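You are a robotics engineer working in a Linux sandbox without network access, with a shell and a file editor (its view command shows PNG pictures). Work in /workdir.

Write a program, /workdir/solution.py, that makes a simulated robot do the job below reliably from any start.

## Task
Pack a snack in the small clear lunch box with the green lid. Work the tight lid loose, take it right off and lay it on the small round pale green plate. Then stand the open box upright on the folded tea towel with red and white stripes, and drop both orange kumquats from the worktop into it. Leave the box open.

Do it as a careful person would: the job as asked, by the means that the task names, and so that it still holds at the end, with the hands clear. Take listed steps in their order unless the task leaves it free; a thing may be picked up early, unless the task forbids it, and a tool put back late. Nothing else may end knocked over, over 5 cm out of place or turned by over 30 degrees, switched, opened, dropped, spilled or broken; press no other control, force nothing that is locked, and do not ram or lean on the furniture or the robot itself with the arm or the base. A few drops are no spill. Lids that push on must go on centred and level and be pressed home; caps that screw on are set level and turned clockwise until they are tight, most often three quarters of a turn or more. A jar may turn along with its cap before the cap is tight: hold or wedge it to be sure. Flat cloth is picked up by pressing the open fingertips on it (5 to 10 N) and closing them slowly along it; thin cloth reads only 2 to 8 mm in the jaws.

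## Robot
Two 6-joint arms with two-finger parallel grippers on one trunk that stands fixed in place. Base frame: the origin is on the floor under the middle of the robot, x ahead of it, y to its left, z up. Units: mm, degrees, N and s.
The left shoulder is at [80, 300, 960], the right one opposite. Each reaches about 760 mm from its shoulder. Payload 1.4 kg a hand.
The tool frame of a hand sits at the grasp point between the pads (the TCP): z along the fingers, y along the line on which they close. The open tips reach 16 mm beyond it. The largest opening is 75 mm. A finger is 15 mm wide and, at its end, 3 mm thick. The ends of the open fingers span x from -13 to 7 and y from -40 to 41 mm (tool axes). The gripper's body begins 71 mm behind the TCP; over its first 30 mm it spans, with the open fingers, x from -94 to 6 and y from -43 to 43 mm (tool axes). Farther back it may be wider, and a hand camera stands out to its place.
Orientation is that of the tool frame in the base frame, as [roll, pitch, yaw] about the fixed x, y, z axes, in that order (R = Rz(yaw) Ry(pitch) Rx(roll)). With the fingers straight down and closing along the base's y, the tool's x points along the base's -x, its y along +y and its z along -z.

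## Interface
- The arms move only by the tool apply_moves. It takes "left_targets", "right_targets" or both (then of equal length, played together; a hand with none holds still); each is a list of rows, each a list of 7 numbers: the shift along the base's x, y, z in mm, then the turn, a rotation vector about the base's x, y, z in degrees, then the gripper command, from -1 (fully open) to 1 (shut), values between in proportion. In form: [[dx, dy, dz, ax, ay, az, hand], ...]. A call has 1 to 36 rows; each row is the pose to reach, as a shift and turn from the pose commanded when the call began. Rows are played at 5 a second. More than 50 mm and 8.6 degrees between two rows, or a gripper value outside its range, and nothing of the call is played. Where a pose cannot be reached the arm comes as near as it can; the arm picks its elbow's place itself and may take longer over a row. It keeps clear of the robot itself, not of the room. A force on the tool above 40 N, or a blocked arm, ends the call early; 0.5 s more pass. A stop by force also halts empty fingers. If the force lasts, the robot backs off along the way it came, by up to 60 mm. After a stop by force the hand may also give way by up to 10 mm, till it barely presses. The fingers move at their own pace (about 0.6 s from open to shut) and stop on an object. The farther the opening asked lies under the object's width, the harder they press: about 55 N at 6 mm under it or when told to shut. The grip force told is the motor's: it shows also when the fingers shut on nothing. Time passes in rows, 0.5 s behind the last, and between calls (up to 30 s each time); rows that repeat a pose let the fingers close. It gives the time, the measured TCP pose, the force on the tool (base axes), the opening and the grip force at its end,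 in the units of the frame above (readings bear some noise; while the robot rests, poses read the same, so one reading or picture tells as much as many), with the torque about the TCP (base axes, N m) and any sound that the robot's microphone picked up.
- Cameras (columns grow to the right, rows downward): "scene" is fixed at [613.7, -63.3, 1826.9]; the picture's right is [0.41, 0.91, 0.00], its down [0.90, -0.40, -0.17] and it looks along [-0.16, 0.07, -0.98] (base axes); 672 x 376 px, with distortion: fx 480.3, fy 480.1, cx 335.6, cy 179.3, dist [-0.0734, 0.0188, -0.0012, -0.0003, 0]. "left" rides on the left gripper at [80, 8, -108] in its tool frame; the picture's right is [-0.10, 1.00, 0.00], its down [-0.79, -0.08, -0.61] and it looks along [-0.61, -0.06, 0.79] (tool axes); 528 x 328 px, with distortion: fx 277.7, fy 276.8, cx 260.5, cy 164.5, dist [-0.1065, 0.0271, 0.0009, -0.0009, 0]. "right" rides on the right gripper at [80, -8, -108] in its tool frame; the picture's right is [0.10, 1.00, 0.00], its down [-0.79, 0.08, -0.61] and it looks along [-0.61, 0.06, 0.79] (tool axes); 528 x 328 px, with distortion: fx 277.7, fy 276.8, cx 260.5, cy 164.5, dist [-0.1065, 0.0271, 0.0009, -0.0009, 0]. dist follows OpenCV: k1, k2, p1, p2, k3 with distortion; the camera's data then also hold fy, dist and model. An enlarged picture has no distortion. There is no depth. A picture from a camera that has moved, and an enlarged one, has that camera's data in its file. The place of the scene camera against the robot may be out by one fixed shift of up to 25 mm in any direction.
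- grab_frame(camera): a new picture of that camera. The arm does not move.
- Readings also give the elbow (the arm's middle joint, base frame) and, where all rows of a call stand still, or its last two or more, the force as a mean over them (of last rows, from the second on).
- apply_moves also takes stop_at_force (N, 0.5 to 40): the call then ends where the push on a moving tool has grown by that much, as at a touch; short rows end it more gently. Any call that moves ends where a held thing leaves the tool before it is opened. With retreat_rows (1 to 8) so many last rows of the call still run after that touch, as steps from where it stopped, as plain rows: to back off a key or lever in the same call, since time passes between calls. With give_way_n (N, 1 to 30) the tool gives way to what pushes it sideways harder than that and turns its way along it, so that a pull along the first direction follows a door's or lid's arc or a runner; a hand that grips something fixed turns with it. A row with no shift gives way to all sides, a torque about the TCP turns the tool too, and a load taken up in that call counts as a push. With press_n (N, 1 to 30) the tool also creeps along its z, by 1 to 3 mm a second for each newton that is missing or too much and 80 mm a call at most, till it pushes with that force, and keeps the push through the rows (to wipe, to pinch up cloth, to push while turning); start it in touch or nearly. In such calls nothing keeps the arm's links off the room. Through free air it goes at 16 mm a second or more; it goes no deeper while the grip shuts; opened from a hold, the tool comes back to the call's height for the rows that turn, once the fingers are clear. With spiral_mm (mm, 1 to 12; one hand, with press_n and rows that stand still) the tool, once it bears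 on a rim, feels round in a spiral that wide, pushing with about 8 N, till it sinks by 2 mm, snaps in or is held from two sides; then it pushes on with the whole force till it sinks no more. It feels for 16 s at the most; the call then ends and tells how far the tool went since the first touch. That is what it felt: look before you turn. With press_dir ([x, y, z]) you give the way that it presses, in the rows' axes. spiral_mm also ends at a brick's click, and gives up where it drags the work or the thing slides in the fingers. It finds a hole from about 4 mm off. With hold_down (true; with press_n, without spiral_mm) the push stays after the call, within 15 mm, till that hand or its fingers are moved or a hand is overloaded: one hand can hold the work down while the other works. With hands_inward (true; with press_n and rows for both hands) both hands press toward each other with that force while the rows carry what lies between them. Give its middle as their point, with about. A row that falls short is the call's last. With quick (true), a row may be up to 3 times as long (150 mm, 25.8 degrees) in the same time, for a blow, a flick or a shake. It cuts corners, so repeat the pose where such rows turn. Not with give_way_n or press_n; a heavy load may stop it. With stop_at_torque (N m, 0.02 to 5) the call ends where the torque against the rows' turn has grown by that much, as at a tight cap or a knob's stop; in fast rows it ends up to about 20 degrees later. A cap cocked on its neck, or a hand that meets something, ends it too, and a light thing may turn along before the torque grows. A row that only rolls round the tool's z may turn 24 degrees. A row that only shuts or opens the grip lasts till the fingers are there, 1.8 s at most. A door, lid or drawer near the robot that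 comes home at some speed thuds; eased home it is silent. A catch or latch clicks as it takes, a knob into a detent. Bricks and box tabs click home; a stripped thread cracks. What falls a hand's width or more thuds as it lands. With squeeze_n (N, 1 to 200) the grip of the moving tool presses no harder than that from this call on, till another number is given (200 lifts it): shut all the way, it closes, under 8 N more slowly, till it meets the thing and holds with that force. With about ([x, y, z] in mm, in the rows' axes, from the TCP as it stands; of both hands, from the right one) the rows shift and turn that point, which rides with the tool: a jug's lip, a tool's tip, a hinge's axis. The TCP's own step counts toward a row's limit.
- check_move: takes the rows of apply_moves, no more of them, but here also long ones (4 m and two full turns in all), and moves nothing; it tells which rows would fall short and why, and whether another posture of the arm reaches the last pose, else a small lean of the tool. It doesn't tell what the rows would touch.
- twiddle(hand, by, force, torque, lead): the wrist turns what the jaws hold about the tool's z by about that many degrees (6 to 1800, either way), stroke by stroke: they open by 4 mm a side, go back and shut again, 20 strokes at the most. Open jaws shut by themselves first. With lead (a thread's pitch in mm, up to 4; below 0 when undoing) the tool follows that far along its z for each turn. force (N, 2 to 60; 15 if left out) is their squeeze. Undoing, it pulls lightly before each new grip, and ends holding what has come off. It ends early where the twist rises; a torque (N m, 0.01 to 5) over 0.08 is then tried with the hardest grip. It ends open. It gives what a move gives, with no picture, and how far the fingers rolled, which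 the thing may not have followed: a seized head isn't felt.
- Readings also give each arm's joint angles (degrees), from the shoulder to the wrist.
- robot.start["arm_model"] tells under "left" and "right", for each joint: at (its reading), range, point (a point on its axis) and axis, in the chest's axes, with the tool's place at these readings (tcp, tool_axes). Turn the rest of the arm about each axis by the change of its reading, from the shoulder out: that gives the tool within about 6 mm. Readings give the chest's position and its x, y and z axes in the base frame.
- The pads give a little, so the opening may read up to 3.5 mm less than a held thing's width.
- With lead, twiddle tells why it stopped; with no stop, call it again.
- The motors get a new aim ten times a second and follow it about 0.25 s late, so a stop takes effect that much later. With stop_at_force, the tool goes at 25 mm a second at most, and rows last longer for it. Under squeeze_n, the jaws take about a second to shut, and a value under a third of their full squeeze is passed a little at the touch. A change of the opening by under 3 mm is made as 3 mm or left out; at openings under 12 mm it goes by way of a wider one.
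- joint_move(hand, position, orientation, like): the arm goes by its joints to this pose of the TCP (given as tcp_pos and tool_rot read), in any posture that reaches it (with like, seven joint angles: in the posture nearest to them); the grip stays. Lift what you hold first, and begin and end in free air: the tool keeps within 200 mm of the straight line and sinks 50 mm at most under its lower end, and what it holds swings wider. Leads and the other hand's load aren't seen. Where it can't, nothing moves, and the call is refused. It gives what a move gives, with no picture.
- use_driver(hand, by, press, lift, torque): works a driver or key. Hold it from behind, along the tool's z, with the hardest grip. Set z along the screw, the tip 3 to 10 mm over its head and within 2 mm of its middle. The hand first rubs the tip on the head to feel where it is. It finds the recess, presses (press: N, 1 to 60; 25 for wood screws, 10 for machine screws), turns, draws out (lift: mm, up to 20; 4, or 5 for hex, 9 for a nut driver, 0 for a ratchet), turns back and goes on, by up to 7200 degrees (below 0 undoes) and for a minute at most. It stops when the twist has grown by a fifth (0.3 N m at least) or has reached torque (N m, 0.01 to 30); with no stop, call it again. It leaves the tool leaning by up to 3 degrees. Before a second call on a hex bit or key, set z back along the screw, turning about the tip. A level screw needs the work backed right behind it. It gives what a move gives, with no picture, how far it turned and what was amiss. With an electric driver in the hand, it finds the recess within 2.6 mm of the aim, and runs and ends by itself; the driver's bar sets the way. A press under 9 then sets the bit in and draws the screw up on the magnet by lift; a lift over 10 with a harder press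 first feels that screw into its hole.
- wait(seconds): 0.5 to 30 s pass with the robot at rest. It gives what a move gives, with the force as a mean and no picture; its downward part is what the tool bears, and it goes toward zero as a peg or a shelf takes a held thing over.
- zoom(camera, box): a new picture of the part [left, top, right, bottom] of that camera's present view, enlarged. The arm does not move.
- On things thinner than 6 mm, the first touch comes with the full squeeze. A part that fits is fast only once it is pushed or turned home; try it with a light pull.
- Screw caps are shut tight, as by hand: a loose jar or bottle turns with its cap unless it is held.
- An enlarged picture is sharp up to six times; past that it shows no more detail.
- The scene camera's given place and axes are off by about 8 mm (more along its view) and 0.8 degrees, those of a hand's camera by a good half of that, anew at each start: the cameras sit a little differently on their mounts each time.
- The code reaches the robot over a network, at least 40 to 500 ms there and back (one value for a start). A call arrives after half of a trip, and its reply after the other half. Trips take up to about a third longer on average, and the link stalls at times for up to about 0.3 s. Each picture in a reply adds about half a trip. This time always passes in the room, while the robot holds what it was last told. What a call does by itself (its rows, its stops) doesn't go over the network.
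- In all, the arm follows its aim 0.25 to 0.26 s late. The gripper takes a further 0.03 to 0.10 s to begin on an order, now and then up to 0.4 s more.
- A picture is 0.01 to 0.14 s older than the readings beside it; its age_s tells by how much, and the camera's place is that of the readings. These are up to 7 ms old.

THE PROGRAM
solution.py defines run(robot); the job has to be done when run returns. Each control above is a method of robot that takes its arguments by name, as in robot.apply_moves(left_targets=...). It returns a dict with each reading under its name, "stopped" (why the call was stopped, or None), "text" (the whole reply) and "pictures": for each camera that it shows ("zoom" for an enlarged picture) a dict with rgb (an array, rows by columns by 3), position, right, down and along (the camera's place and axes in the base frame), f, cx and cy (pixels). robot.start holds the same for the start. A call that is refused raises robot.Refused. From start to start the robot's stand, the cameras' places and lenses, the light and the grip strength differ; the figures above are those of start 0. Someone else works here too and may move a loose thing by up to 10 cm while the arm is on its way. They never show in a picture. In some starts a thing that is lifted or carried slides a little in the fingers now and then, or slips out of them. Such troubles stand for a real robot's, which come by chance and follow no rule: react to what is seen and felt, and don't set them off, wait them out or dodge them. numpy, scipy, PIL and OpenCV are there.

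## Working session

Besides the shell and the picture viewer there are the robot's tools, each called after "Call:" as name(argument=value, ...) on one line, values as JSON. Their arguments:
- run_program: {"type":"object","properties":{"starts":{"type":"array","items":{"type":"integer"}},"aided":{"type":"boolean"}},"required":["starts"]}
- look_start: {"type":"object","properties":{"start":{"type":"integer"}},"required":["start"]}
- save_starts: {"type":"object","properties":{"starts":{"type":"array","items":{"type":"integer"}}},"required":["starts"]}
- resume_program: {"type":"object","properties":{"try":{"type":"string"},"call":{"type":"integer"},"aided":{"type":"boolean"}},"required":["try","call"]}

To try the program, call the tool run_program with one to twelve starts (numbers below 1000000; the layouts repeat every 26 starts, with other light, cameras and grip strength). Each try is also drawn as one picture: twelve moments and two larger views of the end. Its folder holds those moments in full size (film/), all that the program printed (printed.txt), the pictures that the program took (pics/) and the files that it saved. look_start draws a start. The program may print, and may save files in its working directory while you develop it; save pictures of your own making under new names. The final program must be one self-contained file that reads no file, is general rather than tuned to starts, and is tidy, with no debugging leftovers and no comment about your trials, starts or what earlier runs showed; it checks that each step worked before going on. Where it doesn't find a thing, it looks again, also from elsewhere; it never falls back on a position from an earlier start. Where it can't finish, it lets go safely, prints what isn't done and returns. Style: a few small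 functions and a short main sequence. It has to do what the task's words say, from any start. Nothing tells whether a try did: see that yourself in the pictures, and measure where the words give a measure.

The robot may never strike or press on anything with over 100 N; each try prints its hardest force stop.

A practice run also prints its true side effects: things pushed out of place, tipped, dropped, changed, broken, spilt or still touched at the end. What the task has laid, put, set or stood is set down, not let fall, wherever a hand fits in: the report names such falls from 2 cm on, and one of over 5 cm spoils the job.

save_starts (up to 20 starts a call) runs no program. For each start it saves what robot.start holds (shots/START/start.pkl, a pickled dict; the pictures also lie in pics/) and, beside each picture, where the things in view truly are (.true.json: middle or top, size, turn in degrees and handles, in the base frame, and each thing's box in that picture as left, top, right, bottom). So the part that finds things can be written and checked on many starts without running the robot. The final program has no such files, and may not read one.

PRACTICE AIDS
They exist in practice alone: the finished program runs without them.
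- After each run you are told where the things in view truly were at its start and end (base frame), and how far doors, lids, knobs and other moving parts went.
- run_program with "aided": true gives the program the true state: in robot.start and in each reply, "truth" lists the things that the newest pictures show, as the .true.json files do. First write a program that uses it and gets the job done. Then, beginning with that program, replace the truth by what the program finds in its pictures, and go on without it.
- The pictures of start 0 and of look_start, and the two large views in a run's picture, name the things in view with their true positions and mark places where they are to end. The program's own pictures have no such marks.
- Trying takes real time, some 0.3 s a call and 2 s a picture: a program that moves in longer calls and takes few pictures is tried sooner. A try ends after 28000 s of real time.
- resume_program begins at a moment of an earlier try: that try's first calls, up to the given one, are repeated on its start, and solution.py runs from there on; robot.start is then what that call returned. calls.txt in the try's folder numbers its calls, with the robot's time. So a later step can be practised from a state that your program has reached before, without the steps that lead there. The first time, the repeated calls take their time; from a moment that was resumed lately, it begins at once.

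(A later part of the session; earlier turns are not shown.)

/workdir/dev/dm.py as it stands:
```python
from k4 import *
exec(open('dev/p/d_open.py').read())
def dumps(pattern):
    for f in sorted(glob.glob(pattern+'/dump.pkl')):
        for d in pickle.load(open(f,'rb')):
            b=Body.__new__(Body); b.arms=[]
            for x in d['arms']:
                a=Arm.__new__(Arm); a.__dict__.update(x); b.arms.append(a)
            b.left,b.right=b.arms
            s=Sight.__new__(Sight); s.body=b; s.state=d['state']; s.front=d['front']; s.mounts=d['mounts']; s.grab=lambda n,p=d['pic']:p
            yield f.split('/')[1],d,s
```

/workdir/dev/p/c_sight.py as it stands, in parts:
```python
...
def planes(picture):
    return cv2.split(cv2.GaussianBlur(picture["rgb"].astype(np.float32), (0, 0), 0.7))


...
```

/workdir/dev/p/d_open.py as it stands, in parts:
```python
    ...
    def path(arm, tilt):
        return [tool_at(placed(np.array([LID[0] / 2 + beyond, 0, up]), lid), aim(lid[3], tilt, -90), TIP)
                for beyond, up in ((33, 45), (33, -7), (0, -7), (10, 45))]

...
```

Call:
run_program(starts=[68,69,70,71,72,73,74,75,76,77,78,79])

```text
start 68: the program ran to its end; ended at 186 s after 148 calls; force stops 0; side effects: none; picture: runs/053_start68/film.png
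truly, at the start (base frame, mm): food box middle [620.0, -30.0, 903.0], turned -90.0 degrees; folded tea towel middle [660.0, 170.0, 878.0], turned -90.0 degrees; kumquat middle [530.0, 70.0, 883.0], turned -90.0 degrees; kumquat middle [529.0, 150.0, 883.0], turned -90.0 degrees; small plate middle [600.0, -230.0, 880.0], turned -90.0 degrees; food box lid middle [620.0, -30.0, 938.0], turned -90.0 degrees; peninsula top drawer middle [737.0, 218.0, 708.0], slid to 0.0 (shut 0.0, open 450.0); rice bowl middle [822.0, -250.0, 897.0], turned -90.0 degrees; peninsula cupboard door middle [539.0, -366.0, 479.0], turned to 0.0 degrees (shut 0.0, open 88.0); tumbler middle [835.0, 280.0, 925.0], turned -90.0 degrees
truly, at the end (base frame, mm): food box middle [658.0, 174.0, 920.0], turned -90.0 degrees; folded tea towel middle [660.0, 170.0, 878.0], turned -90.0 degrees; kumquat middle [657.0, 171.0, 903.0], turned -73.0 degrees; kumquat middle [693.0, 168.0, 903.0], turned -100.0 degrees; food box lid middle [596.0, -233.0, 892.0], turned -89.0 degrees; small plate middle [601.0, -230.0, 880.0], turned -90.0 degrees
truly, parts that move: peninsula top drawer slides from 0 (shut) to 450 (open) mm: 0 at the start, 0 to 0 on the way, 0 at the end; peninsula cupboard door turns from 0 (shut) to 88 (open) degrees: 0 at the start, 0 to 0 on the way, 0 at the end; peninsula middle drawer slides from 0 (shut) to 450 (open) mm: 0 at the start, 0 to 0 on the way, 0 at the end
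Done.

start 69: the program ran to its end; ended at 202 s after 150 calls; force stops 0; side effects: none; picture: runs/053_start69/film.png
truly, at the start (base frame, mm): food box middle [620.0, -80.0, 903.0], turned -90.0 degrees; folded tea towel middle [660.0, 120.0, 878.0], turned -90.0 degrees; kumquat middle [530.0, 20.0, 883.0], turned -90.0 degrees; kumquat middle [529.0, 100.0, 883.0], turned -90.0 degrees; small plate middle [600.0, -280.0, 880.0], turned -90.0 degrees; food box lid middle [620.0, -80.0, 938.0], turned -90.0 degrees; peninsula top drawer middle [737.0, 168.0, 708.0], slid to 0.0 (shut 0.0, open 450.0); rice bowl middle [822.0, -300.0, 897.0], turned -90.0 degrees; tumbler middle [835.0, 230.0, 925.0], turned -90.0 degrees; peninsula cupboard door middle [539.0, -416.0, 479.0], turned to 0.0 degrees (shut 0.0, open 88.0)
truly, at the end (base frame, mm): food box middle [653.0, 123.0, 920.0], turned -90.0 degrees; folded tea towel middle [660.0, 120.0, 878.0], turned -90.0 degrees; kumquat middle [650.0, 121.0, 903.0], turned -66.0 degrees; kumquat middle [687.0, 117.0, 903.0], turned -90.0 degrees; food box lid middle [600.0, -283.0, 892.0], turned -91.0 degrees; small plate middle [601.0, -280.0, 880.0], turned -90.0 degrees
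truly, parts that move: peninsula top drawer slides from 0 (shut) to 450 (open) mm: 0 at the start, 0 to 0 on the way, 0 at the end; peninsula cupboard door turns from 0 (shut) to 88 (open) degrees: 0 at the start, 0 to 0 on the way, 0 at the end; peninsula middle drawer slides from 0 (shut) to 450 (open) mm: 0 at the start, 0 to 0 on the way, 0 at the end
Done.

start 70: the program ran to its end; ended at 195 s after 156 calls; force stops 0; side effects: none; picture: runs/053_start70/film.png
truly, at the start (base frame, mm): food box middle [620.0, -130.0, 903.0], turned -90.0 degrees; folded tea towel middle [660.0, 70.0, 878.0], turned -90.0 degrees; kumquat middle [530.0, -30.0, 883.0], turned -90.0 degrees; kumquat middle [529.0, 50.0, 883.0], turned -90.0 degrees; small plate middle [600.0, -330.0, 880.0], turned -90.0 degrees; food box lid middle [620.0, -130.0, 938.0], turned -90.0 degrees; peninsula top drawer middle [737.0, 118.0, 708.0], slid to 0.0 (shut 0.0, open 450.0); rice bowl middle [822.0, -350.0, 897.0], turned -90.0 degrees; tumbler middle [845.0, 300.0, 925.0], turned -90.0 degrees
truly, at the end (base frame, mm): food box middle [660.0, 70.0, 920.0], turned -90.0 degrees; folded tea towel middle [662.0, 72.0, 878.0], turned -90.0 degrees; kumquat middle [663.0, 55.0, 903.0], turned -71.0 degrees; kumquat middle [693.0, 68.0, 903.0], turned -86.0 degrees; food box lid middle [601.0, -332.0, 892.0], turned -90.0 degrees; small plate middle [600.0, -330.0, 880.0], turned -90.0 degrees
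truly, parts that move: peninsula top drawer slides from 0 (shut) to 450 (open) mm: 0 at the start, 0 to 0 on the way, 0 at the end; peninsula middle drawer slides from 0 (shut) to 450 (open) mm: 0 at the start, 0 to 0 on the way, 0 at the end; peninsula cupboard door turns from 0 (shut) to 88 (open) degrees: 0 at the start, 0 to 0 on the way, 0 at the end
Done.

start 71: the program ran to its end; ended at 216 s after 142 calls; force stops 0; side effects: none; picture: runs/053_start71/film.png
truly, at the start (base frame, mm): food box middle [620.0, -30.0, 903.0], turned -90.0 degrees; folded tea towel middle [660.0, 170.0, 878.0], turned -90.0 degrees; kumquat middle [530.0, 70.0, 883.0], turned -90.0 degrees; kumquat middle [529.0, 150.0, 883.0], turned -90.0 degrees; small plate middle [600.0, -230.0, 880.0], turned -90.0 degrees; food box lid middle [620.0, -30.0, 938.0], turned -90.0 degrees; peninsula top drawer middle [737.0, 218.0, 708.0], slid to 0.0 (shut 0.0, open 450.0); peninsula cupboard door middle [539.0, -366.0, 479.0], turned to 0.0 degrees (shut 0.0, open 88.0); tumbler middle [835.0, 280.0, 925.0], turned -90.0 degrees
truly, at the end (base frame, mm): food box middle [660.0, 174.0, 920.0], turned -90.0 degrees; folded tea towel middle [661.0, 169.0, 878.0], turned -90.0 degrees; kumquat middle [660.0, 178.0, 903.0], turned -74.0 degrees; kumquat middle [694.0, 171.0, 903.0], turned -92.0 degrees; food box lid middle [594.0, -234.0, 892.0], turned -88.0 degrees; small plate middle [602.0, -230.0, 880.0], turned -90.0 degrees
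truly, parts that move: peninsula top drawer slides from 0 (shut) to 450 (open) mm: 0 at the start, 0 to 0 on the way, 0 at the end; peninsula cupboard door turns from 0 (shut) to 88 (open) degrees: 0 at the start, 0 to 0 on the way, 0 at the end; peninsula middle drawer slides from 0 (shut) to 450 (open) mm: 0 at the start, 0 to 0 on the way, 0 at the end
Done.

start 72: the program ran to its end; ended at 420 s after 237 calls; force stops 0; side effects: none; picture: runs/053_start72/film.png
truly, at the start (base frame, mm): food box middle [620.0, -80.0, 903.0], turned -90.0 degrees; folded tea towel middle [660.0, 120.0, 878.0], turned -90.0 degrees; kumquat middle [530.0, 20.0, 883.0], turned -90.0 degrees; kumquat middle [529.0, 100.0, 883.0], turned -90.0 degrees; small plate middle [600.0, -280.0, 880.0], turned -90.0 degrees; food box lid middle [620.0, -80.0, 938.0], turned -90.0 degrees; peninsula top drawer middle [737.0, 168.0, 708.0], slid to 0.0 (shut 0.0, open 450.0); rice bowl middle [822.0, -300.0, 897.0], turned -90.0 degrees; peninsula cupboard door middle [539.0, -416.0, 479.0], turned to 0.0 degrees (shut 0.0, open 88.0); tumbler middle [835.0, 230.0, 925.0], turned -90.0 degrees
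truly, at the end (base frame, mm): food box middle [647.0, 119.0, 920.0], turned -89.0 degrees; folded tea towel middle [662.0, 121.0, 878.0], turned -88.0 degrees; kumquat middle [642.0, 115.0, 903.0], turned -77.0 degrees; kumquat middle [671.0, 112.0, 903.0], turned -124.0 degrees; food box lid middle [597.0, -282.0, 892.0], turned -91.0 degrees; small plate middle [600.0, -280.0, 880.0], turned -89.0 degrees
truly, parts that move: peninsula top drawer slides from 0 (shut) to 450 (open) mm: 0 at the start, 0 to 0 on the way, 0 at the end; peninsula cupboard door turns from 0 (shut) to 88 (open) degrees: 0 at the start, 0 to 0 on the way, 0 at the end; peninsula middle drawer slides from 0 (shut) to 450 (open) mm: 0 at the start, 0 to 0 on the way, 0 at the end
stand_box: the box was not found on the tea towel
stand_box: the left hand took hold of nothing
stand_box: the left hand took hold of nothing
stand_box: the left hand took hold of nothing
Done.

start 73: the program ran to its end; ended at 230 s after 147 calls; force stops 0; side effects: none; picture: runs/053_start73/film.png
truly, at the start (base frame, mm): food box middle [620.0, -80.0, 903.0], turned -90.0 degrees; folded tea towel middle [660.0, 120.0, 878.0], turned -90.0 degrees; kumquat middle [530.0, 20.0, 883.0], turned -90.0 degrees; kumquat middle [529.0, 100.0, 883.0], turned -90.0 degrees; small plate middle [600.0, -280.0, 880.0], turned -90.0 degrees; food box lid middle [620.0, -80.0, 938.0], turned -90.0 degrees; peninsula top drawer middle [737.0, 168.0, 708.0], slid to 0.0 (shut 0.0, open 450.0); tumbler middle [835.0, 230.0, 925.0], turned -90.0 degrees; peninsula cupboard door middle [539.0, -416.0, 479.0], turned to 0.0 degrees (shut 0.0, open 88.0)
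truly, at the end (base frame, mm): food box middle [660.0, 122.0, 920.0], turned -90.0 degrees; folded tea towel middle [660.0, 120.0, 878.0], turned -90.0 degrees; kumquat middle [661.0, 127.0, 903.0], turned -72.0 degrees; kumquat middle [694.0, 119.0, 903.0], turned -99.0 degrees; food box lid middle [600.0, -283.0, 892.0], turned -92.0 degrees; small plate middle [601.0, -280.0, 880.0], turned -90.0 degrees
truly, parts that move: peninsula top drawer slides from 0 (shut) to 450 (open) mm: 0 at the start, 0 to 0 on the way, 0 at the end; peninsula cupboard door turns from 0 (shut) to 88 (open) degrees: 0 at the start, 0 to 0 on the way, 0 at the end; peninsula middle drawer slides from 0 (shut) to 450 (open) mm: 0 at the start, 0 to 0 on the way, 0 at the end
Done.

start 74: the program ran to its end; ended at 181 s after 140 calls; force stops 0; side effects: none; picture: runs/053_start74/film.png
truly, at the start (base frame, mm): food box middle [620.0, -80.0, 903.0], turned -90.0 degrees; folded tea towel middle [660.0, 120.0, 878.0], turned -90.0 degrees; kumquat middle [530.0, 20.0, 883.0], turned -90.0 degrees; kumquat middle [529.0, 100.0, 883.0], turned -90.0 degrees; small plate middle [600.0, -280.0, 880.0], turned -90.0 degrees; food box lid middle [620.0, -80.0, 938.0], turned -90.0 degrees; peninsula top drawer middle [737.0, 168.0, 708.0], slid to 0.0 (shut 0.0, open 450.0); rice bowl middle [822.0, -300.0, 897.0], turned -90.0 degrees; tumbler middle [835.0, 230.0, 925.0], turned -90.0 degrees; peninsula cupboard door middle [539.0, -416.0, 479.0], turned to 0.0 degrees (shut 0.0, open 88.0)
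truly, at the end (base frame, mm): food box middle [659.0, 122.0, 920.0], turned -91.0 degrees; folded tea towel middle [660.0, 120.0, 878.0], turned -90.0 degrees; kumquat middle [664.0, 130.0, 903.0], turned -71.0 degrees; kumquat middle [693.0, 121.0, 903.0], turned -97.0 degrees; food box lid middle [603.0, -286.0, 892.0], turned -92.0 degrees; small plate middle [600.0, -280.0, 880.0], turned -90.0 degrees
truly, parts that move: peninsula top drawer slides from 0 (shut) to 450 (open) mm: 0 at the start, 0 to 0 on the way, 0 at the end; peninsula cupboard door turns from 0 (shut) to 88 (open) degrees: 0 at the start, 0 to 0 on the way, 0 at the end; peninsula middle drawer slides from 0 (shut) to 450 (open) mm: 0 at the start, 0 to 0 on the way, 0 at the end
Done.

start 75: the program ran to its end; ended at 183 s after 132 calls; force stops 0; side effects: none; picture: runs/053_start75/film.png
truly, at the start (base frame, mm): food box middle [620.0, -80.0, 903.0], turned -90.0 degrees; folded tea towel middle [660.0, 120.0, 878.0], turned -90.0 degrees; kumquat middle [530.0, 20.0, 883.0], turned -90.0 degrees; kumquat middle [529.0, 100.0, 883.0], turned -90.0 degrees; small plate middle [600.0, -280.0, 880.0], turned -90.0 degrees; food box lid middle [620.0, -80.0, 938.0], turned -90.0 degrees; peninsula top drawer middle [737.0, 168.0, 708.0], slid to 0.0 (shut 0.0, open 450.0); rice bowl middle [822.0, -300.0, 897.0], turned -90.0 degrees; peninsula cupboard door middle [539.0, -416.0, 479.0], turned to 0.0 degrees (shut 0.0, open 88.0); tumbler middle [835.0, 230.0, 925.0], turned -90.0 degrees
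truly, at the end (base frame, mm): food box middle [662.0, 125.0, 920.0], turned -90.0 degrees; folded tea towel middle [660.0, 120.0, 878.0], turned -90.0 degrees; kumquat middle [657.0, 131.0, 903.0], turned -71.0 degrees; kumquat middle [697.0, 123.0, 903.0], turned -102.0 degrees; food box lid middle [598.0, -279.0, 892.0], turned -82.0 degrees; small plate middle [601.0, -280.0, 880.0], turned -90.0 degrees
truly, parts that move: peninsula top drawer slides from 0 (shut) to 450 (open) mm: 0 at the start, 0 to 0 on the way, 0 at the end; peninsula cupboard door turns from 0 (shut) to 88 (open) degrees: 0 at the start, 0 to 0 on the way, 0 at the end; peninsula middle drawer slides from 0 (shut) to 450 (open) mm: 0 at the start, 0 to 0 on the way, 0 at the end
Done.

start 76: the program ran to its end; ended at 194 s after 149 calls; force stops 0; side effects: none; picture: runs/053_start76/film.png
truly, at the start (base frame, mm): food box middle [620.0, -80.0, 903.0], turned -90.0 degrees; folded tea towel middle [660.0, 120.0, 878.0], turned -90.0 degrees; kumquat middle [530.0, 20.0, 883.0], turned -90.0 degrees; kumquat middle [529.0, 100.0, 883.0], turned -90.0 degrees; small plate middle [600.0, -280.0, 880.0], turned -90.0 degrees; food box lid middle [620.0, -80.0, 938.0], turned -90.0 degrees; peninsula top drawer middle [737.0, 168.0, 708.0], slid to 0.0 (shut 0.0, open 450.0); rice bowl middle [822.0, -300.0, 897.0], turned -90.0 degrees; tumbler middle [835.0, 230.0, 925.0], turned -90.0 degrees; peninsula cupboard door middle [539.0, -416.0, 479.0], turned to 0.0 degrees (shut 0.0, open 88.0)
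truly, at the end (base frame, mm): food box middle [657.0, 122.0, 920.0], turned -91.0 degrees; folded tea towel middle [660.0, 120.0, 878.0], turned -90.0 degrees; kumquat middle [654.0, 115.0, 903.0], turned -68.0 degrees; kumquat middle [691.0, 117.0, 903.0], turned -89.0 degrees; food box lid middle [598.0, -282.0, 892.0], turned -91.0 degrees; small plate middle [600.0, -280.0, 880.0], turned -90.0 degrees
truly, parts that move: peninsula top drawer slides from 0 (shut) to 450 (open) mm: 0 at the start, 0 to 0 on the way, 0 at the end; peninsula cupboard door turns from 0 (shut) to 88 (open) degrees: 0 at the start, 0 to 0 on the way, 0 at the end; peninsula middle drawer slides from 0 (shut) to 450 (open) mm: 0 at the start, 0 to 0 on the way, 0 at the end
Done.

start 77: the program ran to its end; ended at 228 s after 143 calls; force stops 0; side effects: none; picture: runs/053_start77/film.png
truly, at the start (base frame, mm): food box middle [620.0, -80.0, 903.0], turned -90.0 degrees; folded tea towel middle [660.0, 120.0, 878.0], turned -90.0 degrees; kumquat middle [530.0, 20.0, 883.0], turned -90.0 degrees; kumquat middle [529.0, 100.0, 883.0], turned -90.0 degrees; small plate middle [600.0, -280.0, 880.0], turned -90.0 degrees; food box lid middle [620.0, -80.0, 938.0], turned -90.0 degrees; peninsula top drawer middle [737.0, 168.0, 708.0], slid to 0.0 (shut 0.0, open 450.0); rice bowl middle [822.0, -300.0, 897.0], turned -90.0 degrees; tumbler middle [835.0, 230.0, 925.0], turned -90.0 degrees; peninsula cupboard door middle [539.0, -416.0, 479.0], turned to 0.0 degrees (shut 0.0, open 88.0)
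truly, at the end (base frame, mm): food box middle [659.0, 126.0, 920.0], turned -90.0 degrees; folded tea towel middle [660.0, 120.0, 878.0], turned -90.0 degrees; kumquat middle [663.0, 123.0, 903.0], turned -77.0 degrees; kumquat middle [694.0, 124.0, 903.0], turned -97.0 degrees; food box lid middle [597.0, -280.0, 892.0], turned -91.0 degrees; small plate middle [601.0, -280.0, 880.0], turned -90.0 degrees
truly, parts that move: peninsula top drawer slides from 0 (shut) to 450 (open) mm: 0 at the start, 0 to 0 on the way, 0 at the end; peninsula cupboard door turns from 0 (shut) to 88 (open) degrees: 0 at the start, 0 to 0 on the way, 0 at the end; peninsula middle drawer slides from 0 (shut) to 450 (open) mm: 0 at the start, 0 to 0 on the way, 0 at the end
Done.

start 78: the program ran to its end; ended at 239 s after 144 calls; force stops 0; side effects: none; picture: runs/053_start78/film.png
truly, at the start (base frame, mm): food box middle [620.0, -130.0, 903.0], turned -90.0 degrees; folded tea towel middle [660.0, 70.0, 878.0], turned -90.0 degrees; kumquat middle [530.0, -30.0, 883.0], turned -90.0 degrees; kumquat middle [529.0, 50.0, 883.0], turned -90.0 degrees; small plate middle [600.0, -330.0, 880.0], turned -90.0 degrees; food box lid middle [620.0, -130.0, 938.0], turned -90.0 degrees; peninsula top drawer middle [737.0, 118.0, 708.0], slid to 0.0 (shut 0.0, open 450.0); rice bowl middle [822.0, -350.0, 897.0], turned -90.0 degrees; tumbler middle [845.0, 300.0, 925.0], turned -90.0 degrees
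truly, at the end (base frame, mm): food box middle [656.0, 75.0, 920.0], turned -90.0 degrees; folded tea towel middle [660.0, 70.0, 878.0], turned -90.0 degrees; kumquat middle [663.0, 75.0, 903.0], turned -68.0 degrees; kumquat middle [690.0, 81.0, 904.0], turned -75.0 degrees; food box lid middle [597.0, -333.0, 892.0], turned -88.0 degrees; small plate middle [600.0, -330.0, 880.0], turned -90.0 degrees
truly, parts that move: peninsula top drawer slides from 0 (shut) to 450 (open) mm: 0 at the start, 0 to 0 on the way, 0 at the end; peninsula middle drawer slides from 0 (shut) to 450 (open) mm: 0 at the start, 0 to 0 on the way, 0 at the end; peninsula cupboard door turns from 0 (shut) to 88 (open) degrees: 0 at the start, 0 to 0 on the way, 0 at the end
Done.

start 79: the program ran to its end; ended at 190 s after 152 calls; force stops 0; side effects: none; picture: runs/053_start79/film.png
truly, at the start (base frame, mm): food box middle [620.0, -30.0, 903.0], turned -90.0 degrees; folded tea towel middle [660.0, 170.0, 878.0], turned -90.0 degrees; kumquat middle [530.0, 70.0, 883.0], turned -90.0 degrees; kumquat middle [529.0, 150.0, 883.0], turned -90.0 degrees; small plate middle [600.0, -230.0, 880.0], turned -90.0 degrees; food box lid middle [620.0, -30.0, 938.0], turned -90.0 degrees; peninsula top drawer middle [737.0, 218.0, 708.0], slid to 0.0 (shut 0.0, open 450.0); peninsula cupboard door middle [539.0, -366.0, 479.0], turned to 0.0 degrees (shut 0.0, open 88.0); tumbler middle [835.0, 280.0, 925.0], turned -90.0 degrees
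truly, at the end (base frame, mm): food box middle [664.0, 175.0, 920.0], turned -90.0 degrees; folded tea towel middle [660.0, 170.0, 878.0], turned -90.0 degrees; kumquat middle [669.0, 183.0, 903.0], turned -75.0 degrees; kumquat middle [699.0, 178.0, 903.0], turned -99.0 degrees; food box lid middle [600.0, -231.0, 892.0], turned -90.0 degrees; small plate middle [602.0, -230.0, 880.0], turned -90.0 degrees
truly, parts that move: peninsula top drawer slides from 0 (shut) to 450 (open) mm: 0 at the start, 0 to 0 on the way, 0 at the end; peninsula cupboard door turns from 0 (shut) to 88 (open) degrees: 0 at the start, 0 to 0 on the way, 0 at the end; peninsula middle drawer slides from 0 (shut) to 450 (open) mm: 0 at the start, 0 to 0 on the way, 0 at the end
Done.
```

View /workdir/runs/053_start72/film.png

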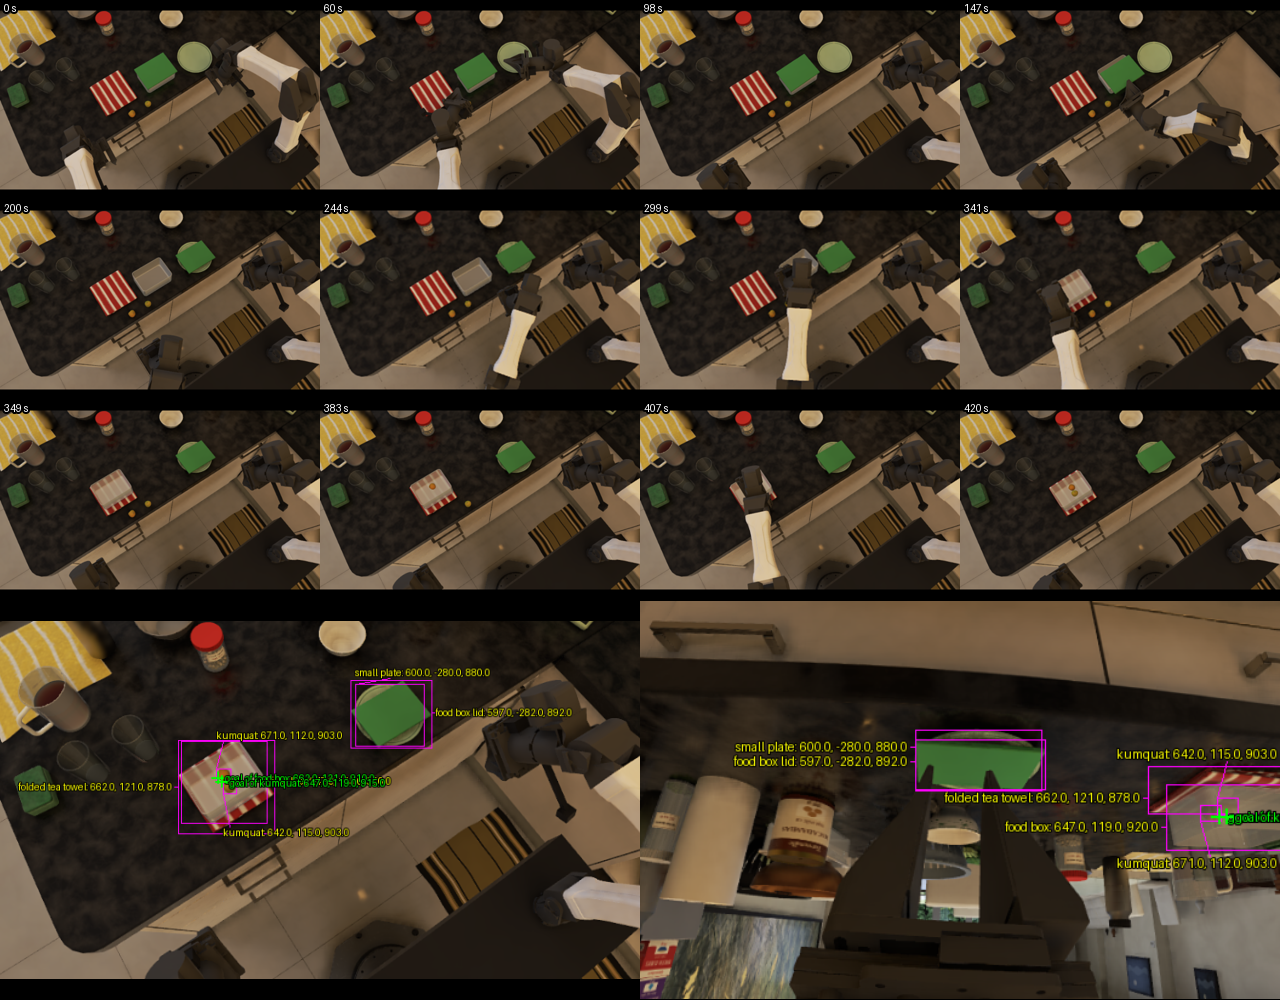

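```bash
cd /workdir/runs/053_start72; ls . film; ls pics | grep png | tr '\n' ' '; cut -c1-160 calls.txt | sed -n 75,200p; cat ../../dev/rs.sh; cat ../../dev/t_dbg.py ../../dev/t8.py ../../dev/t_wrap.py
```

```text
.:
calls.txt
film
film.png
pics
printed.txt
solution.py

film:
00_0s.png
01_60s.png
02_98s.png
03_147s.png
04_200s.png
05_244s.png
06_299s.png
07_341s.png
08_349s.png
09_383s.png
10_407s.png
11_420s.png
000_left.png 000_right.png 000_scene.png 003_scene.png 005_left.png 008_left.png 011_left.png 014_left.png 018_right.png 021_right.png 024_right.png 027_right.png 030_scene.png 031_scene.png 032_scene.png 033_scene.png 034_scene.png 037_scene.png 038_scene.png 039_left.png 040_right.png 043_scene.png 049_scene.png 050_scene.png 053_scene.png 059_scene.png 060_scene.png 065_scene.png 066_scene.png 067_scene.png 070_scene.png 071_scene.png 072_right.png 075_scene.png 087_scene.png 088_scene.png 089_scene.png 090_scene.png 092_scene.png 093_scene.png 094_right.png 097_scene.png 101_scene.png 102_scene.png 104_scene.png 113_scene.png 114_scene.png 115_scene.png 116_scene.png 118_scene.png 123_scene.png 135_scene.png 137_left.png 140_right.png 144_left.png 147_right.png 151_scene.png 152_scene.png 154_scene.png 164_scene.png 165_scene.png 167_scene.png 178_scene.png 179_scene.png 181_scene.png 193_scene.png 194_scene.png 196_scene.png 204_scene.png 217_scene.png 218_scene.png 219_scene.png 220_scene.png 222_left.png 232_scene.png 238_scene.png 239_scene.png 240_scene.png 242_left.png 244_left.png 254_scene.png 260_scene.png 261_scene.png 262_scene.png 75 130.7 s grab_frame
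76 132.4 s apply_moves
77 132.9 s grab_frame
78 133.6 s grab_frame
79 134.4 s grab_frame
80 136.8 s apply_moves
81 138.2 s apply_moves
82 138.6 s grab_frame
83 140.7 s apply_moves
84 144.0 s apply_moves
85 145.4 s apply_moves
86 145.8 s grab_frame
87 146.6 s grab_frame
88 149.4 s apply_moves
89 149.9 s grab_frame
90 151.7 s apply_moves
91 153.3 s apply_moves
92 155.3 s apply_moves
93 157.5 s apply_moves
94 159.2 s apply_moves
95 161.0 s apply_moves
96 165.2 s apply_moves
97 165.6 s grab_frame
98 166.4 s grab_frame
99 167.2 s grab_frame
100 167.9 s grab_frame
101 173.0 s apply_moves
102 173.5 s grab_frame
103 175.7 s apply_moves
104 177.1 s apply_moves
105 179.9 s apply_moves
106 181.5 s apply_moves
107 182.0 s grab_frame
108 183.5 s apply_moves
109 185.3 s apply_moves
110 186.7 s apply_moves
111 188.0 s apply_moves
112 189.4 s apply_moves
113 190.8 s apply_moves
114 192.6 s apply_moves
115 194.8 s apply_moves
116 196.4 s apply_moves
117 200.0 s apply_moves
118 200.5 s grab_frame
119 203.7 s apply_moves
120 204.2 s grab_frame
121 207.4 s apply_moves
122 210.2 s apply_moves
123 210.7 s grab_frame
124 213.8 s apply_moves
125 215.8 s apply_moves
126 216.2 s grab_frame
127 218.6 s apply_moves
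128 220.8 s apply_moves
129 221.2 s grab_frame
130 223.6 s apply_moves
131 225.1 s apply_moves
132 225.5 s grab_frame
133 226.2 s grab_frame
134 229.9 s apply_moves
135 230.3 s grab_frame
136 232.6 s apply_moves
137 234.0 s apply_moves
138 235.5 s apply_moves
139 237.1 s apply_moves
140 238.5 s apply_moves
141 241.5 s apply_moves
142 244.4 s apply_moves
143 249.2 s apply_moves
144 249.7 s grab_frame
145 250.4 s grab_frame
146 255.3 s apply_moves
147 255.8 s grab_frame
148 258.0 s apply_moves
149 259.8 s apply_moves
150 261.3 s apply_moves
151 262.9 s apply_moves
152 264.5 s apply_moves
153 267.7 s apply_moves
154 270.3 s apply_moves
155 271.7 s apply_moves
156 276.4 s apply_moves
157 276.9 s grab_frame
158 277.6 s grab_frame
159 282.5 s apply_moves
160 282.9 s grab_frame
161 285.0 s apply_moves
162 286.6 s apply_moves
163 288.0 s apply_moves
164 289.3 s apply_moves
165 290.7 s apply_moves
166 293.7 s apply_moves
167 295.4 s apply_moves
168 296.9 s apply_moves
169 298.7 s apply_moves
170 303.1 s apply_moves
171 303.6 s grab_frame
172 304.3 s grab_frame
173 309.6 s apply_moves
174 310.1 s grab_frame
175 312.6 s apply_moves
176 314.1 s apply_moves
177 315.5 s apply_moves
178 316.9 s apply_moves
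179 318.3 s apply_moves
180 321.7 s apply_moves
181 323.6 s apply_moves
182 324.1 s grab_frame
183 327.4 s apply_moves
184 329.2 s apply_moves
185 330.8 s apply_moves
186 332.1 s apply_moves
187 333.7 s apply_moves
188 335.3 s apply_moves
189 337.2 s apply_moves
190 339.4 s apply_moves
191 341.2 s apply_moves
192 342.6 s apply_moves
193 346.0 s apply_moves
194 346.4 s grab_frame
195 347.2 s grab_frame
196 348.0 s grab_frame
197 348.7 s grab_frame
198 352.4 s apply_moves
199 352.9 s grab_frame
200 355.0 s apply_moves
#!/bin/sh
# rs.sh run ckname tails...
cd /workdir; r=$1; c=$2; shift; shift; (cat dev/p/*.py dev/t_dbg.py; echo "CKDATA='$(base64 -w0 runs/$r/ck_$c.pkl)'"; cat "$@") > solution.py; python3 -m py_compile solution.py; cat runs/$r/printed.txt runs/$r/log.txt 2>/dev/null | grep "CK $c"


np.set_printoptions(precision=1,suppress=True,linewidth=200)
import pickle,base64,sys
TRUTH={}
VERBOSE=[1]
def _who(n=2):
    f=sys._getframe(n); o=[]
    while f and len(o)<3:
        nm=f.f_code.co_name
        if nm not in ('play','move','g','note','<lambda>','<module>','run','grab','find','_who','jaws','<dictcomp>'): o.append('%s:%d'%(nm,f.f_lineno))
        f=f.f_back
    return '<'.join(o[:2])
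def _truth(r):
    ks=[]
    for t in r.get('truth',[]) or []:
        if 'centre' not in t or 'drawer' in t['name'] or 'door' in t['name']: continue
        n=t['name']
        if n=='kumquat': n='kum%d'%(t['size'][0]>26.5) if False else 'kum%d'%len(ks); ks.append(1)
        if n.startswith('kum') and sum(x['name']=='kumquat' for x in r['truth'])<2:
            n=min(('kum0','kum1'),key=lambda k:np.linalg.norm(np.subtract(TRUTH.get(k,t)['centre'],t['centre'])))
        if n=='tumbler' or 'tilt' not in t: continue
        o=TRUTH.get(n); TRUTH[n]=t
        if o and (np.abs(np.subtract(o['centre'],t['centre'])).max()>1.5 or abs(o['tilt']-t['tilt'])>2):
            print('      T %s %s y%.0f t%.0f'%(n,[int(x) for x in t['centre']],t['yaw']+90,t['tilt']))
class Counted:
    def __init__(s,r,n=0): s.r=r; s.n=n; s.start=r.start; s.Refused=r.Refused; _truth(r.start)
    def __getattr__(s,k):
        f=getattr(s.r,k)
        def g(**kw):
            s.n+=1; r=f(**kw); s.reply=r
            h=[l for l in r['text'].splitlines() if l.startswith('heard')]
            if (h and VERBOSE[0]) or r['stopped']: print('   !!',s.n,h,r['stopped'],r.get('time'),_who())
            _truth(r)
            return r
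        return g
_play=Body.play
def play(self,commands,openings,*a,**k):
    try: _play(self,commands,openings,*a,**k)
    finally:
        r=getattr(self.robot,'reply',None); w=_who()
        if VERBOSE[0] and (commands or openings) and not w.startswith(('rest','calib','learn')):
            print(self.robot.n,'%.0fs'%r['time'],w,' | '.join('%s %s w%.1f F%s'%(a.name[0],a.pose()[0]+a.pose()[1]@TIP,a.width,np.round(r[a.name+'_wrist_force']).astype(int)) for a in self.arms if a in commands or a in openings))
Body.play=play
_find=Sight.find
DUMP=[]
def find(self,kind,name='scene',base=0.0,former=None):
    self.last=(0,0); f=_find(self,kind,name,base,former)
    DUMP.append(dict(n=self.body.robot.n,kind=kind.name,name=name,base=base,former=former,state=self.state.copy(),front=self.front,mounts=self.mounts,arms=[dict(a.__dict__) for a in self.body.arms],pic=self.body.robot.reply['pictures'][name],found=f,truth=dict(TRUTH)))
    print(self.body.robot.n,'  see',kind.name,name,*f,np.round(self.last,2).tolist())
    return f
Sight.find=find
_refine=Sight.refine
def refine(self,name):
    ok=_refine(self,name)
    if not ok or not _who().startswith(('calib','learn','follow')): print(self.body.robot.n,'  refine',name,ok,self.lid)
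    return ok
Sight.refine=refine
def ck(name,body,sight,**extra):
    d=dict(arms=[dict(a.__dict__) for a in body.arms],body={k:v for k,v in body.__dict__.items() if k not in('arms','left','right','robot')},sight={k:v for k,v in sight.__dict__.items() if k!='body'},extra=extra,n=body.robot.n)
    pickle.dump(d,open('ck_%s.pkl'%name,'wb')); print('CK',name,'call',body.robot.n)
def restore(robot):
    d=pickle.loads(base64.b64decode(CKDATA))
    body=Body.__new__(Body); body.robot=Counted(robot,d['n']); body.__dict__.update(d.get('body',{'heard':d.get('heard')})); body.arms=[]
    for x in d['arms']:
        a=Arm.__new__(Arm); a.__dict__.update(x); body.arms.append(a)
    body.left,body.right=body.arms
    sight=Sight.__new__(Sight); sight.front=498; sight.__dict__.update(d['sight']); sight.body=body
    return body,sight,d['extra']
def zoom_tip(body,cam):
    body.robot.zoom(camera=cam,box=[200,85,330,175])
_main=run
_persist=persist
def persist(step,body,sight):
    ck(step.__name__,body,sight); return _persist(step,body,sight)
_kin=Sight.kumquats_in
def kin(self,box):
    n=_kin(self,box); print(self.body.robot.n,'  in box',n); return n
Sight.kumquats_in=kin
def _run(robot): _main(Counted(robot))
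_db=Sight.drawn_back
def db(self,lid):
    n=_db(self,lid); print(self.body.robot.n,'  drawn back',n); return n
Sight.drawn_back=db
def run(robot):
    import io,contextlib,traceback,gzip
    log=io.StringIO()
    with contextlib.redirect_stdout(log):
        try: _run(robot)
        except Exception as e: print('!! EXC',repr(e),[ '%s:%d'%(f.name,f.lineno) for f in traceback.extract_tb(e.__traceback__)][2:])
    open('log.txt','w').write(log.getvalue()); pickle.dump(DUMP,open('dump.pkl','wb'))
    print('\n'.join(l[:200] for l in log.getvalue().splitlines() if '!!' in l or l.startswith(('Done','Gave')) or (l[:1].islower() and ': ' in l)))
```

```bash
cd /workdir/runs/053_start72/pics; python3 -c "
import cv2,numpy as np
ims=[]
for n in [33,116,118,123,135,154,165,167,179,181,194,196]:
    im=cv2.imread('%03d_scene.png'%n)[50:230,180:420]
    im=cv2.resize(im,None,fx=2,fy=2,interpolation=cv2.INTER_CUBIC)
    im=np.clip(im*1.6,0,255).astype(np.uint8)
    cv2.putText(im,str(n),(5,20),0,0.7,(255,255,255),2); ims.append(im)
cv2.imwrite('/tmp/m72.png',np.vstack([np.hstack(ims[i:i+4]) for i in (0,4,8)]))
"
```

```text
(no output)
```

View /tmp/m72.png

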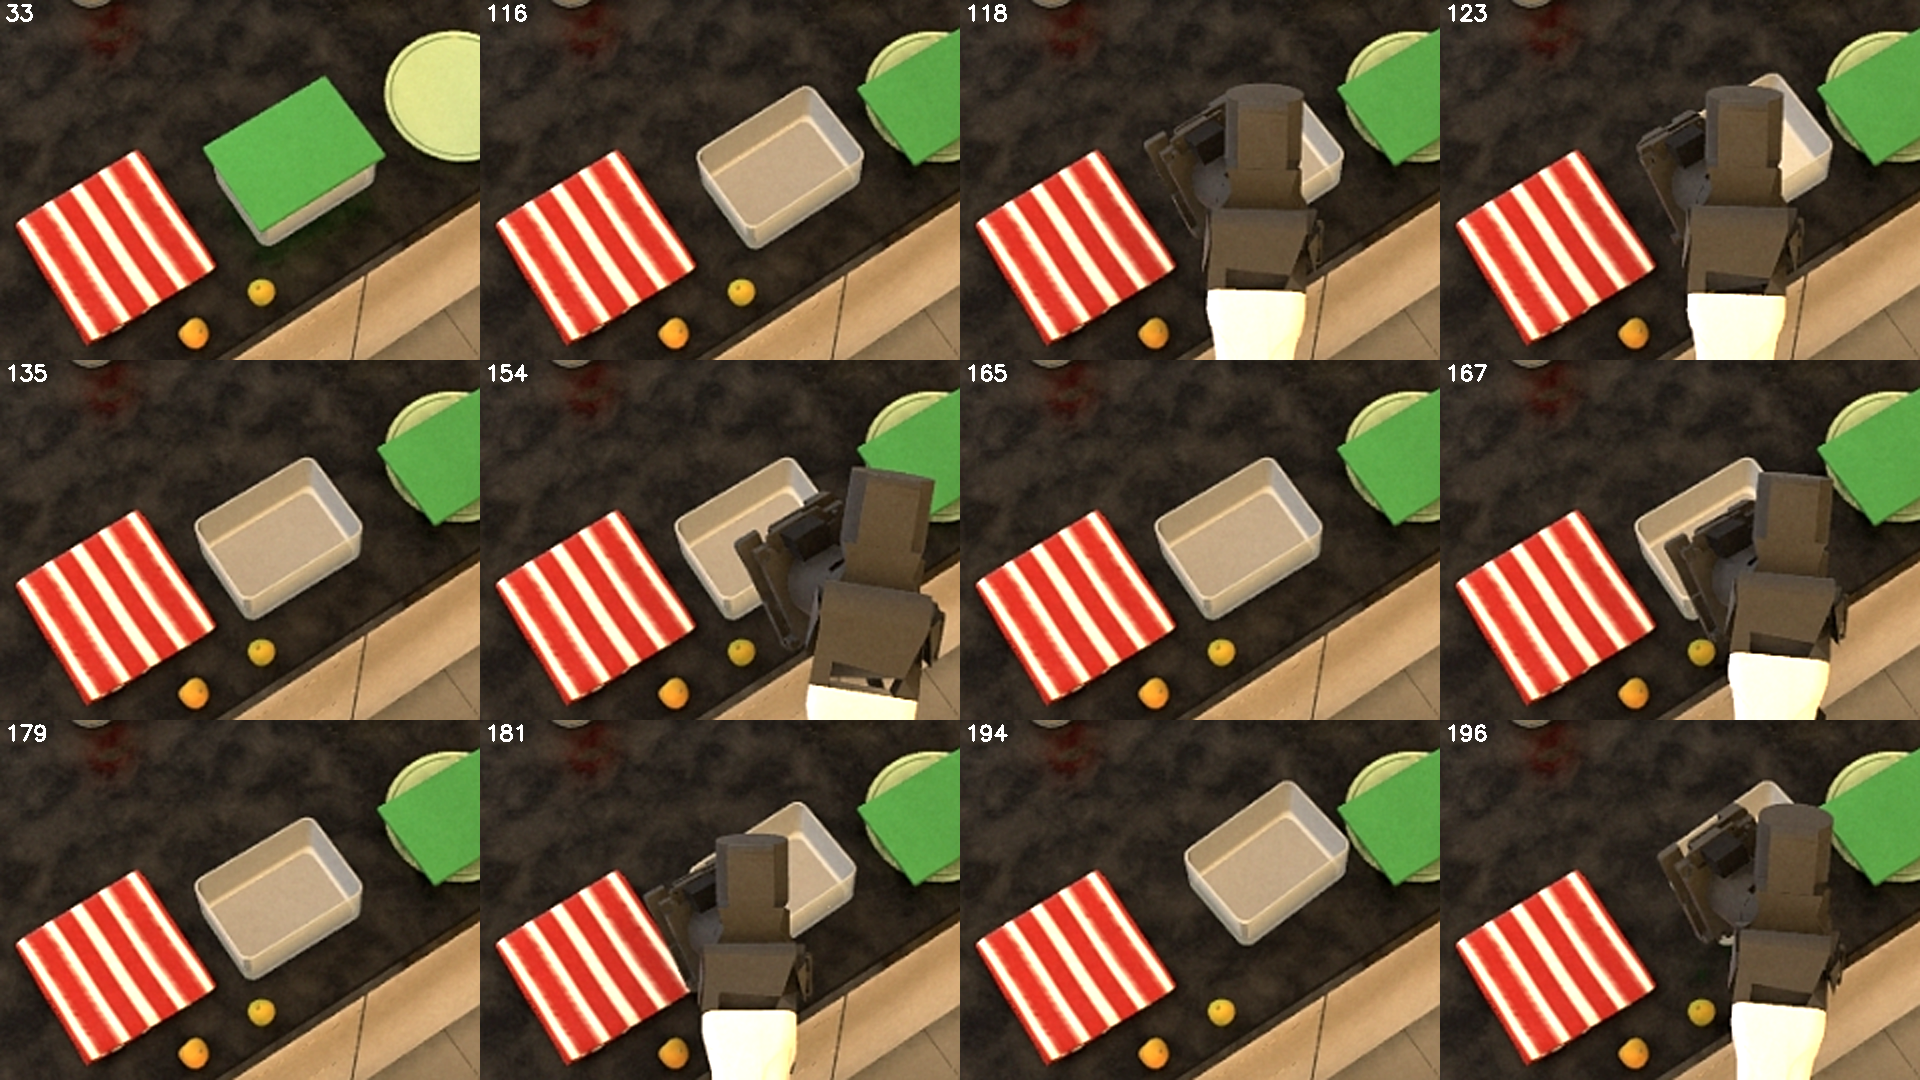

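```bash
cd /workdir; cat > /tmp/q1.py <<'E'
import sys; sys.path.insert(0,'/workdir')
import cv2,numpy as np, solution as S
d='runs/053_start72/pics/'
im=cv2.imread(d+'031_scene.png')[...,::-1]
lid=np.median(im[118:136,318:336].reshape(-1,3),0); g=np.clip(S.LID_COLOUR/lid,.6,1.7); print(lid,g)
rows=[]
for n in (115,152):
    im=cv2.imread(d+'%03d_scene.png'%n)[...,::-1]
    p=dict(rgb=im*g); pl=S.planes(p)
    print(np.percentile(p['rgb'][60:100,230:300].reshape(-1,3),[5,50,95],axis=0))
    r=[np.clip(p['rgb'],0,255).astype(np.uint8)[...,::-1]]
    for c in (S.red_stripes,S.milky_colour):
        r.append(cv2.cvtColor(c(*pl)[1].astype(np.uint8)*255,cv2.COLOR_GRAY2BGR))
    rows.append(np.hstack(r))
cv2.imwrite('/tmp/q1.png',np.vstack(rows))
E
python3 /tmp/q1.py; cat dev/k44.py
```

```text
[ 62. 112.  48.] [1.06451613 1.03571429 1.125     ]
[[23.41935484 17.60714286 13.5       ]
 [33.         25.89285714 22.5       ]
 [41.51612903 33.14285714 28.125     ]]
[[23.41935484 17.60714286 14.625     ]
 [33.         25.89285714 21.375     ]
 [41.51612903 33.14285714 28.125     ]]
from dm import *
# all kumquat finds in every scene picture of the runs and the shots, under casts: list false ones and misses
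import os
G={'same':(1,1,1),'warm':(1.05,1,.93),'cool':(.95,1,1.07),'dark':(.85,.85,.85),'bright':(1.18,1.18,1.18)}
n=0
for k in sorted(map(int,os.listdir('shots'))):
    b=Body(Rb(k)); s=Sight(b); T=truth(k); s.register(); s.survey(); g0=s.gains['scene']
    t=[t for t in T if t['name']=='food box lid'][0]['centre']; o=np.array([0,t[1]+130])+s.lid[:2]-t[:2]
    for g,v in G.items():
        s.gains['scene']=g0*v; f=[p[:2]-o for p in s.find(A_KUMQUAT)]
        good=[p for p in f if min(apart(p,np.array(x)) for x in ((530,-30),(529,50)))<7]
        if len(good)!=2 or len(f)!=2: print(k,g,len(good),[p for p in f if not any(p is q for q in good)])
for r,d,s in dumps('runs/0[34][2348]_start*'):
    if d['kind']=='kumquat' and d['name']!='scene' and d.get('former') is not None:
        pic=d['pic']; out=[]
        for g,v in G.items():
            s.grab=lambda n,p=dict(pic,rgb=pic['rgb']*np.array(v)**1.3):p
            f=s.find(A_KUMQUAT,d['name'],0,d['former']); f=sorted([p[:2]-d['former'][:2] for p in f],key=np.linalg.norm)
            f=[p for p in f if np.linalg.norm(p)<130 and abs(abs(p[1])-80)+abs(p[0])>35]
            if len(f)!=1 or np.linalg.norm(f[0])>12: out.append((g,f))
        if out: print(r,d['n'],out)
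```

View /tmp/q1.png

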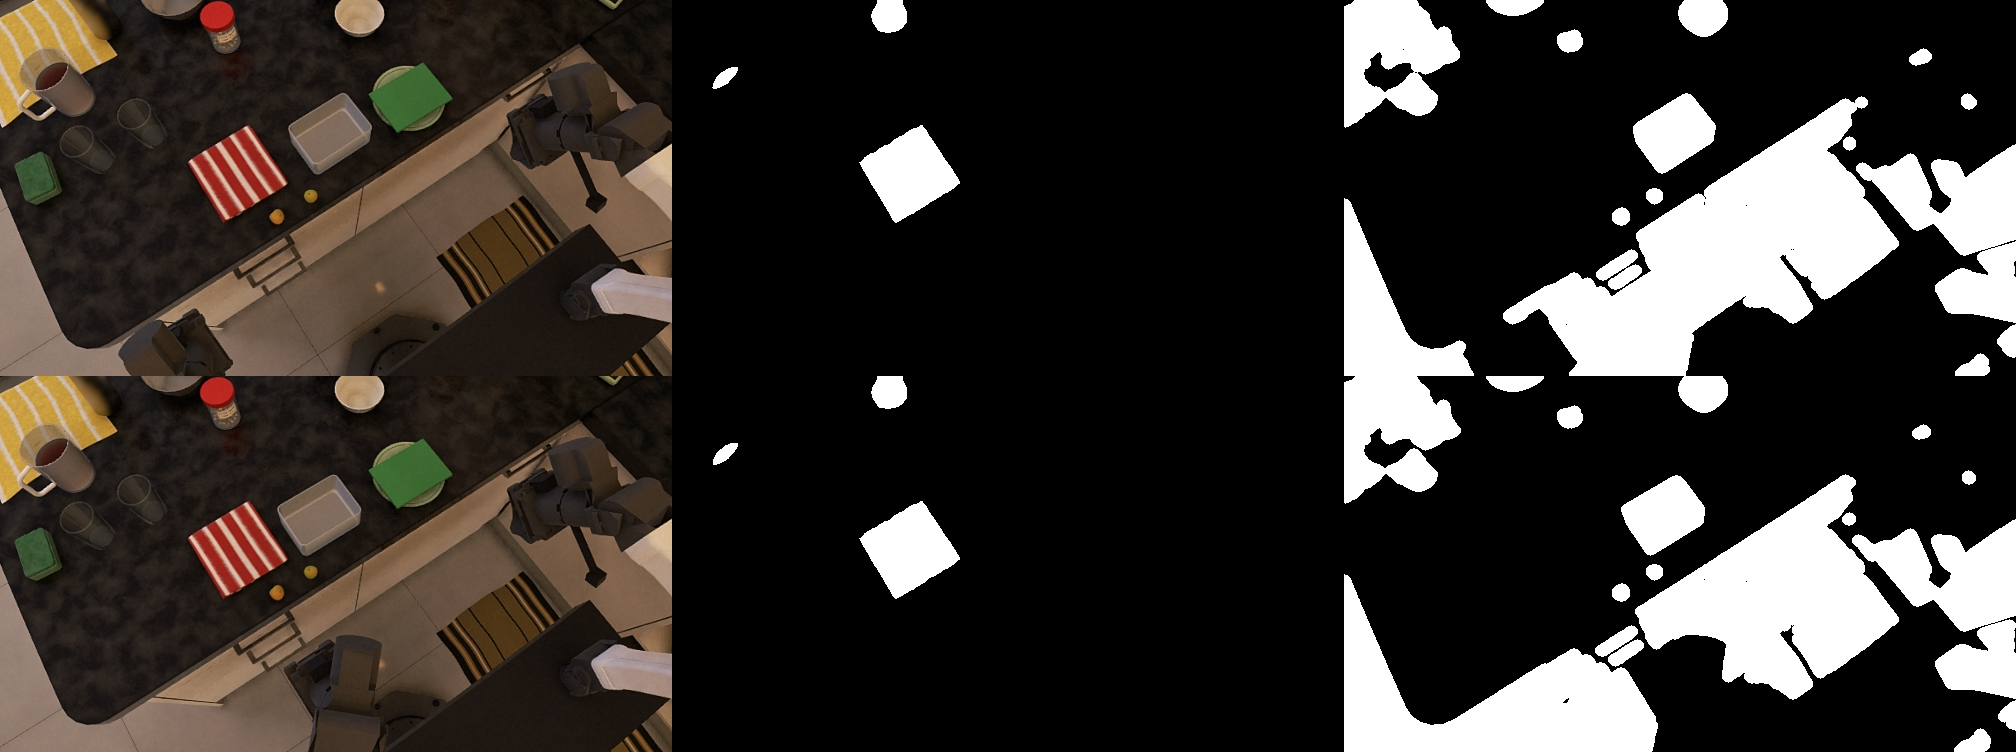

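```bash
cd /workdir; cat > solution.py <<'E'
def run(robot):
    s=robot.start
    print(s["text"]); print({k:v for k,v in s.items() if k not in("pictures","text","arm_model")})
E
```

```text
(no output)
```

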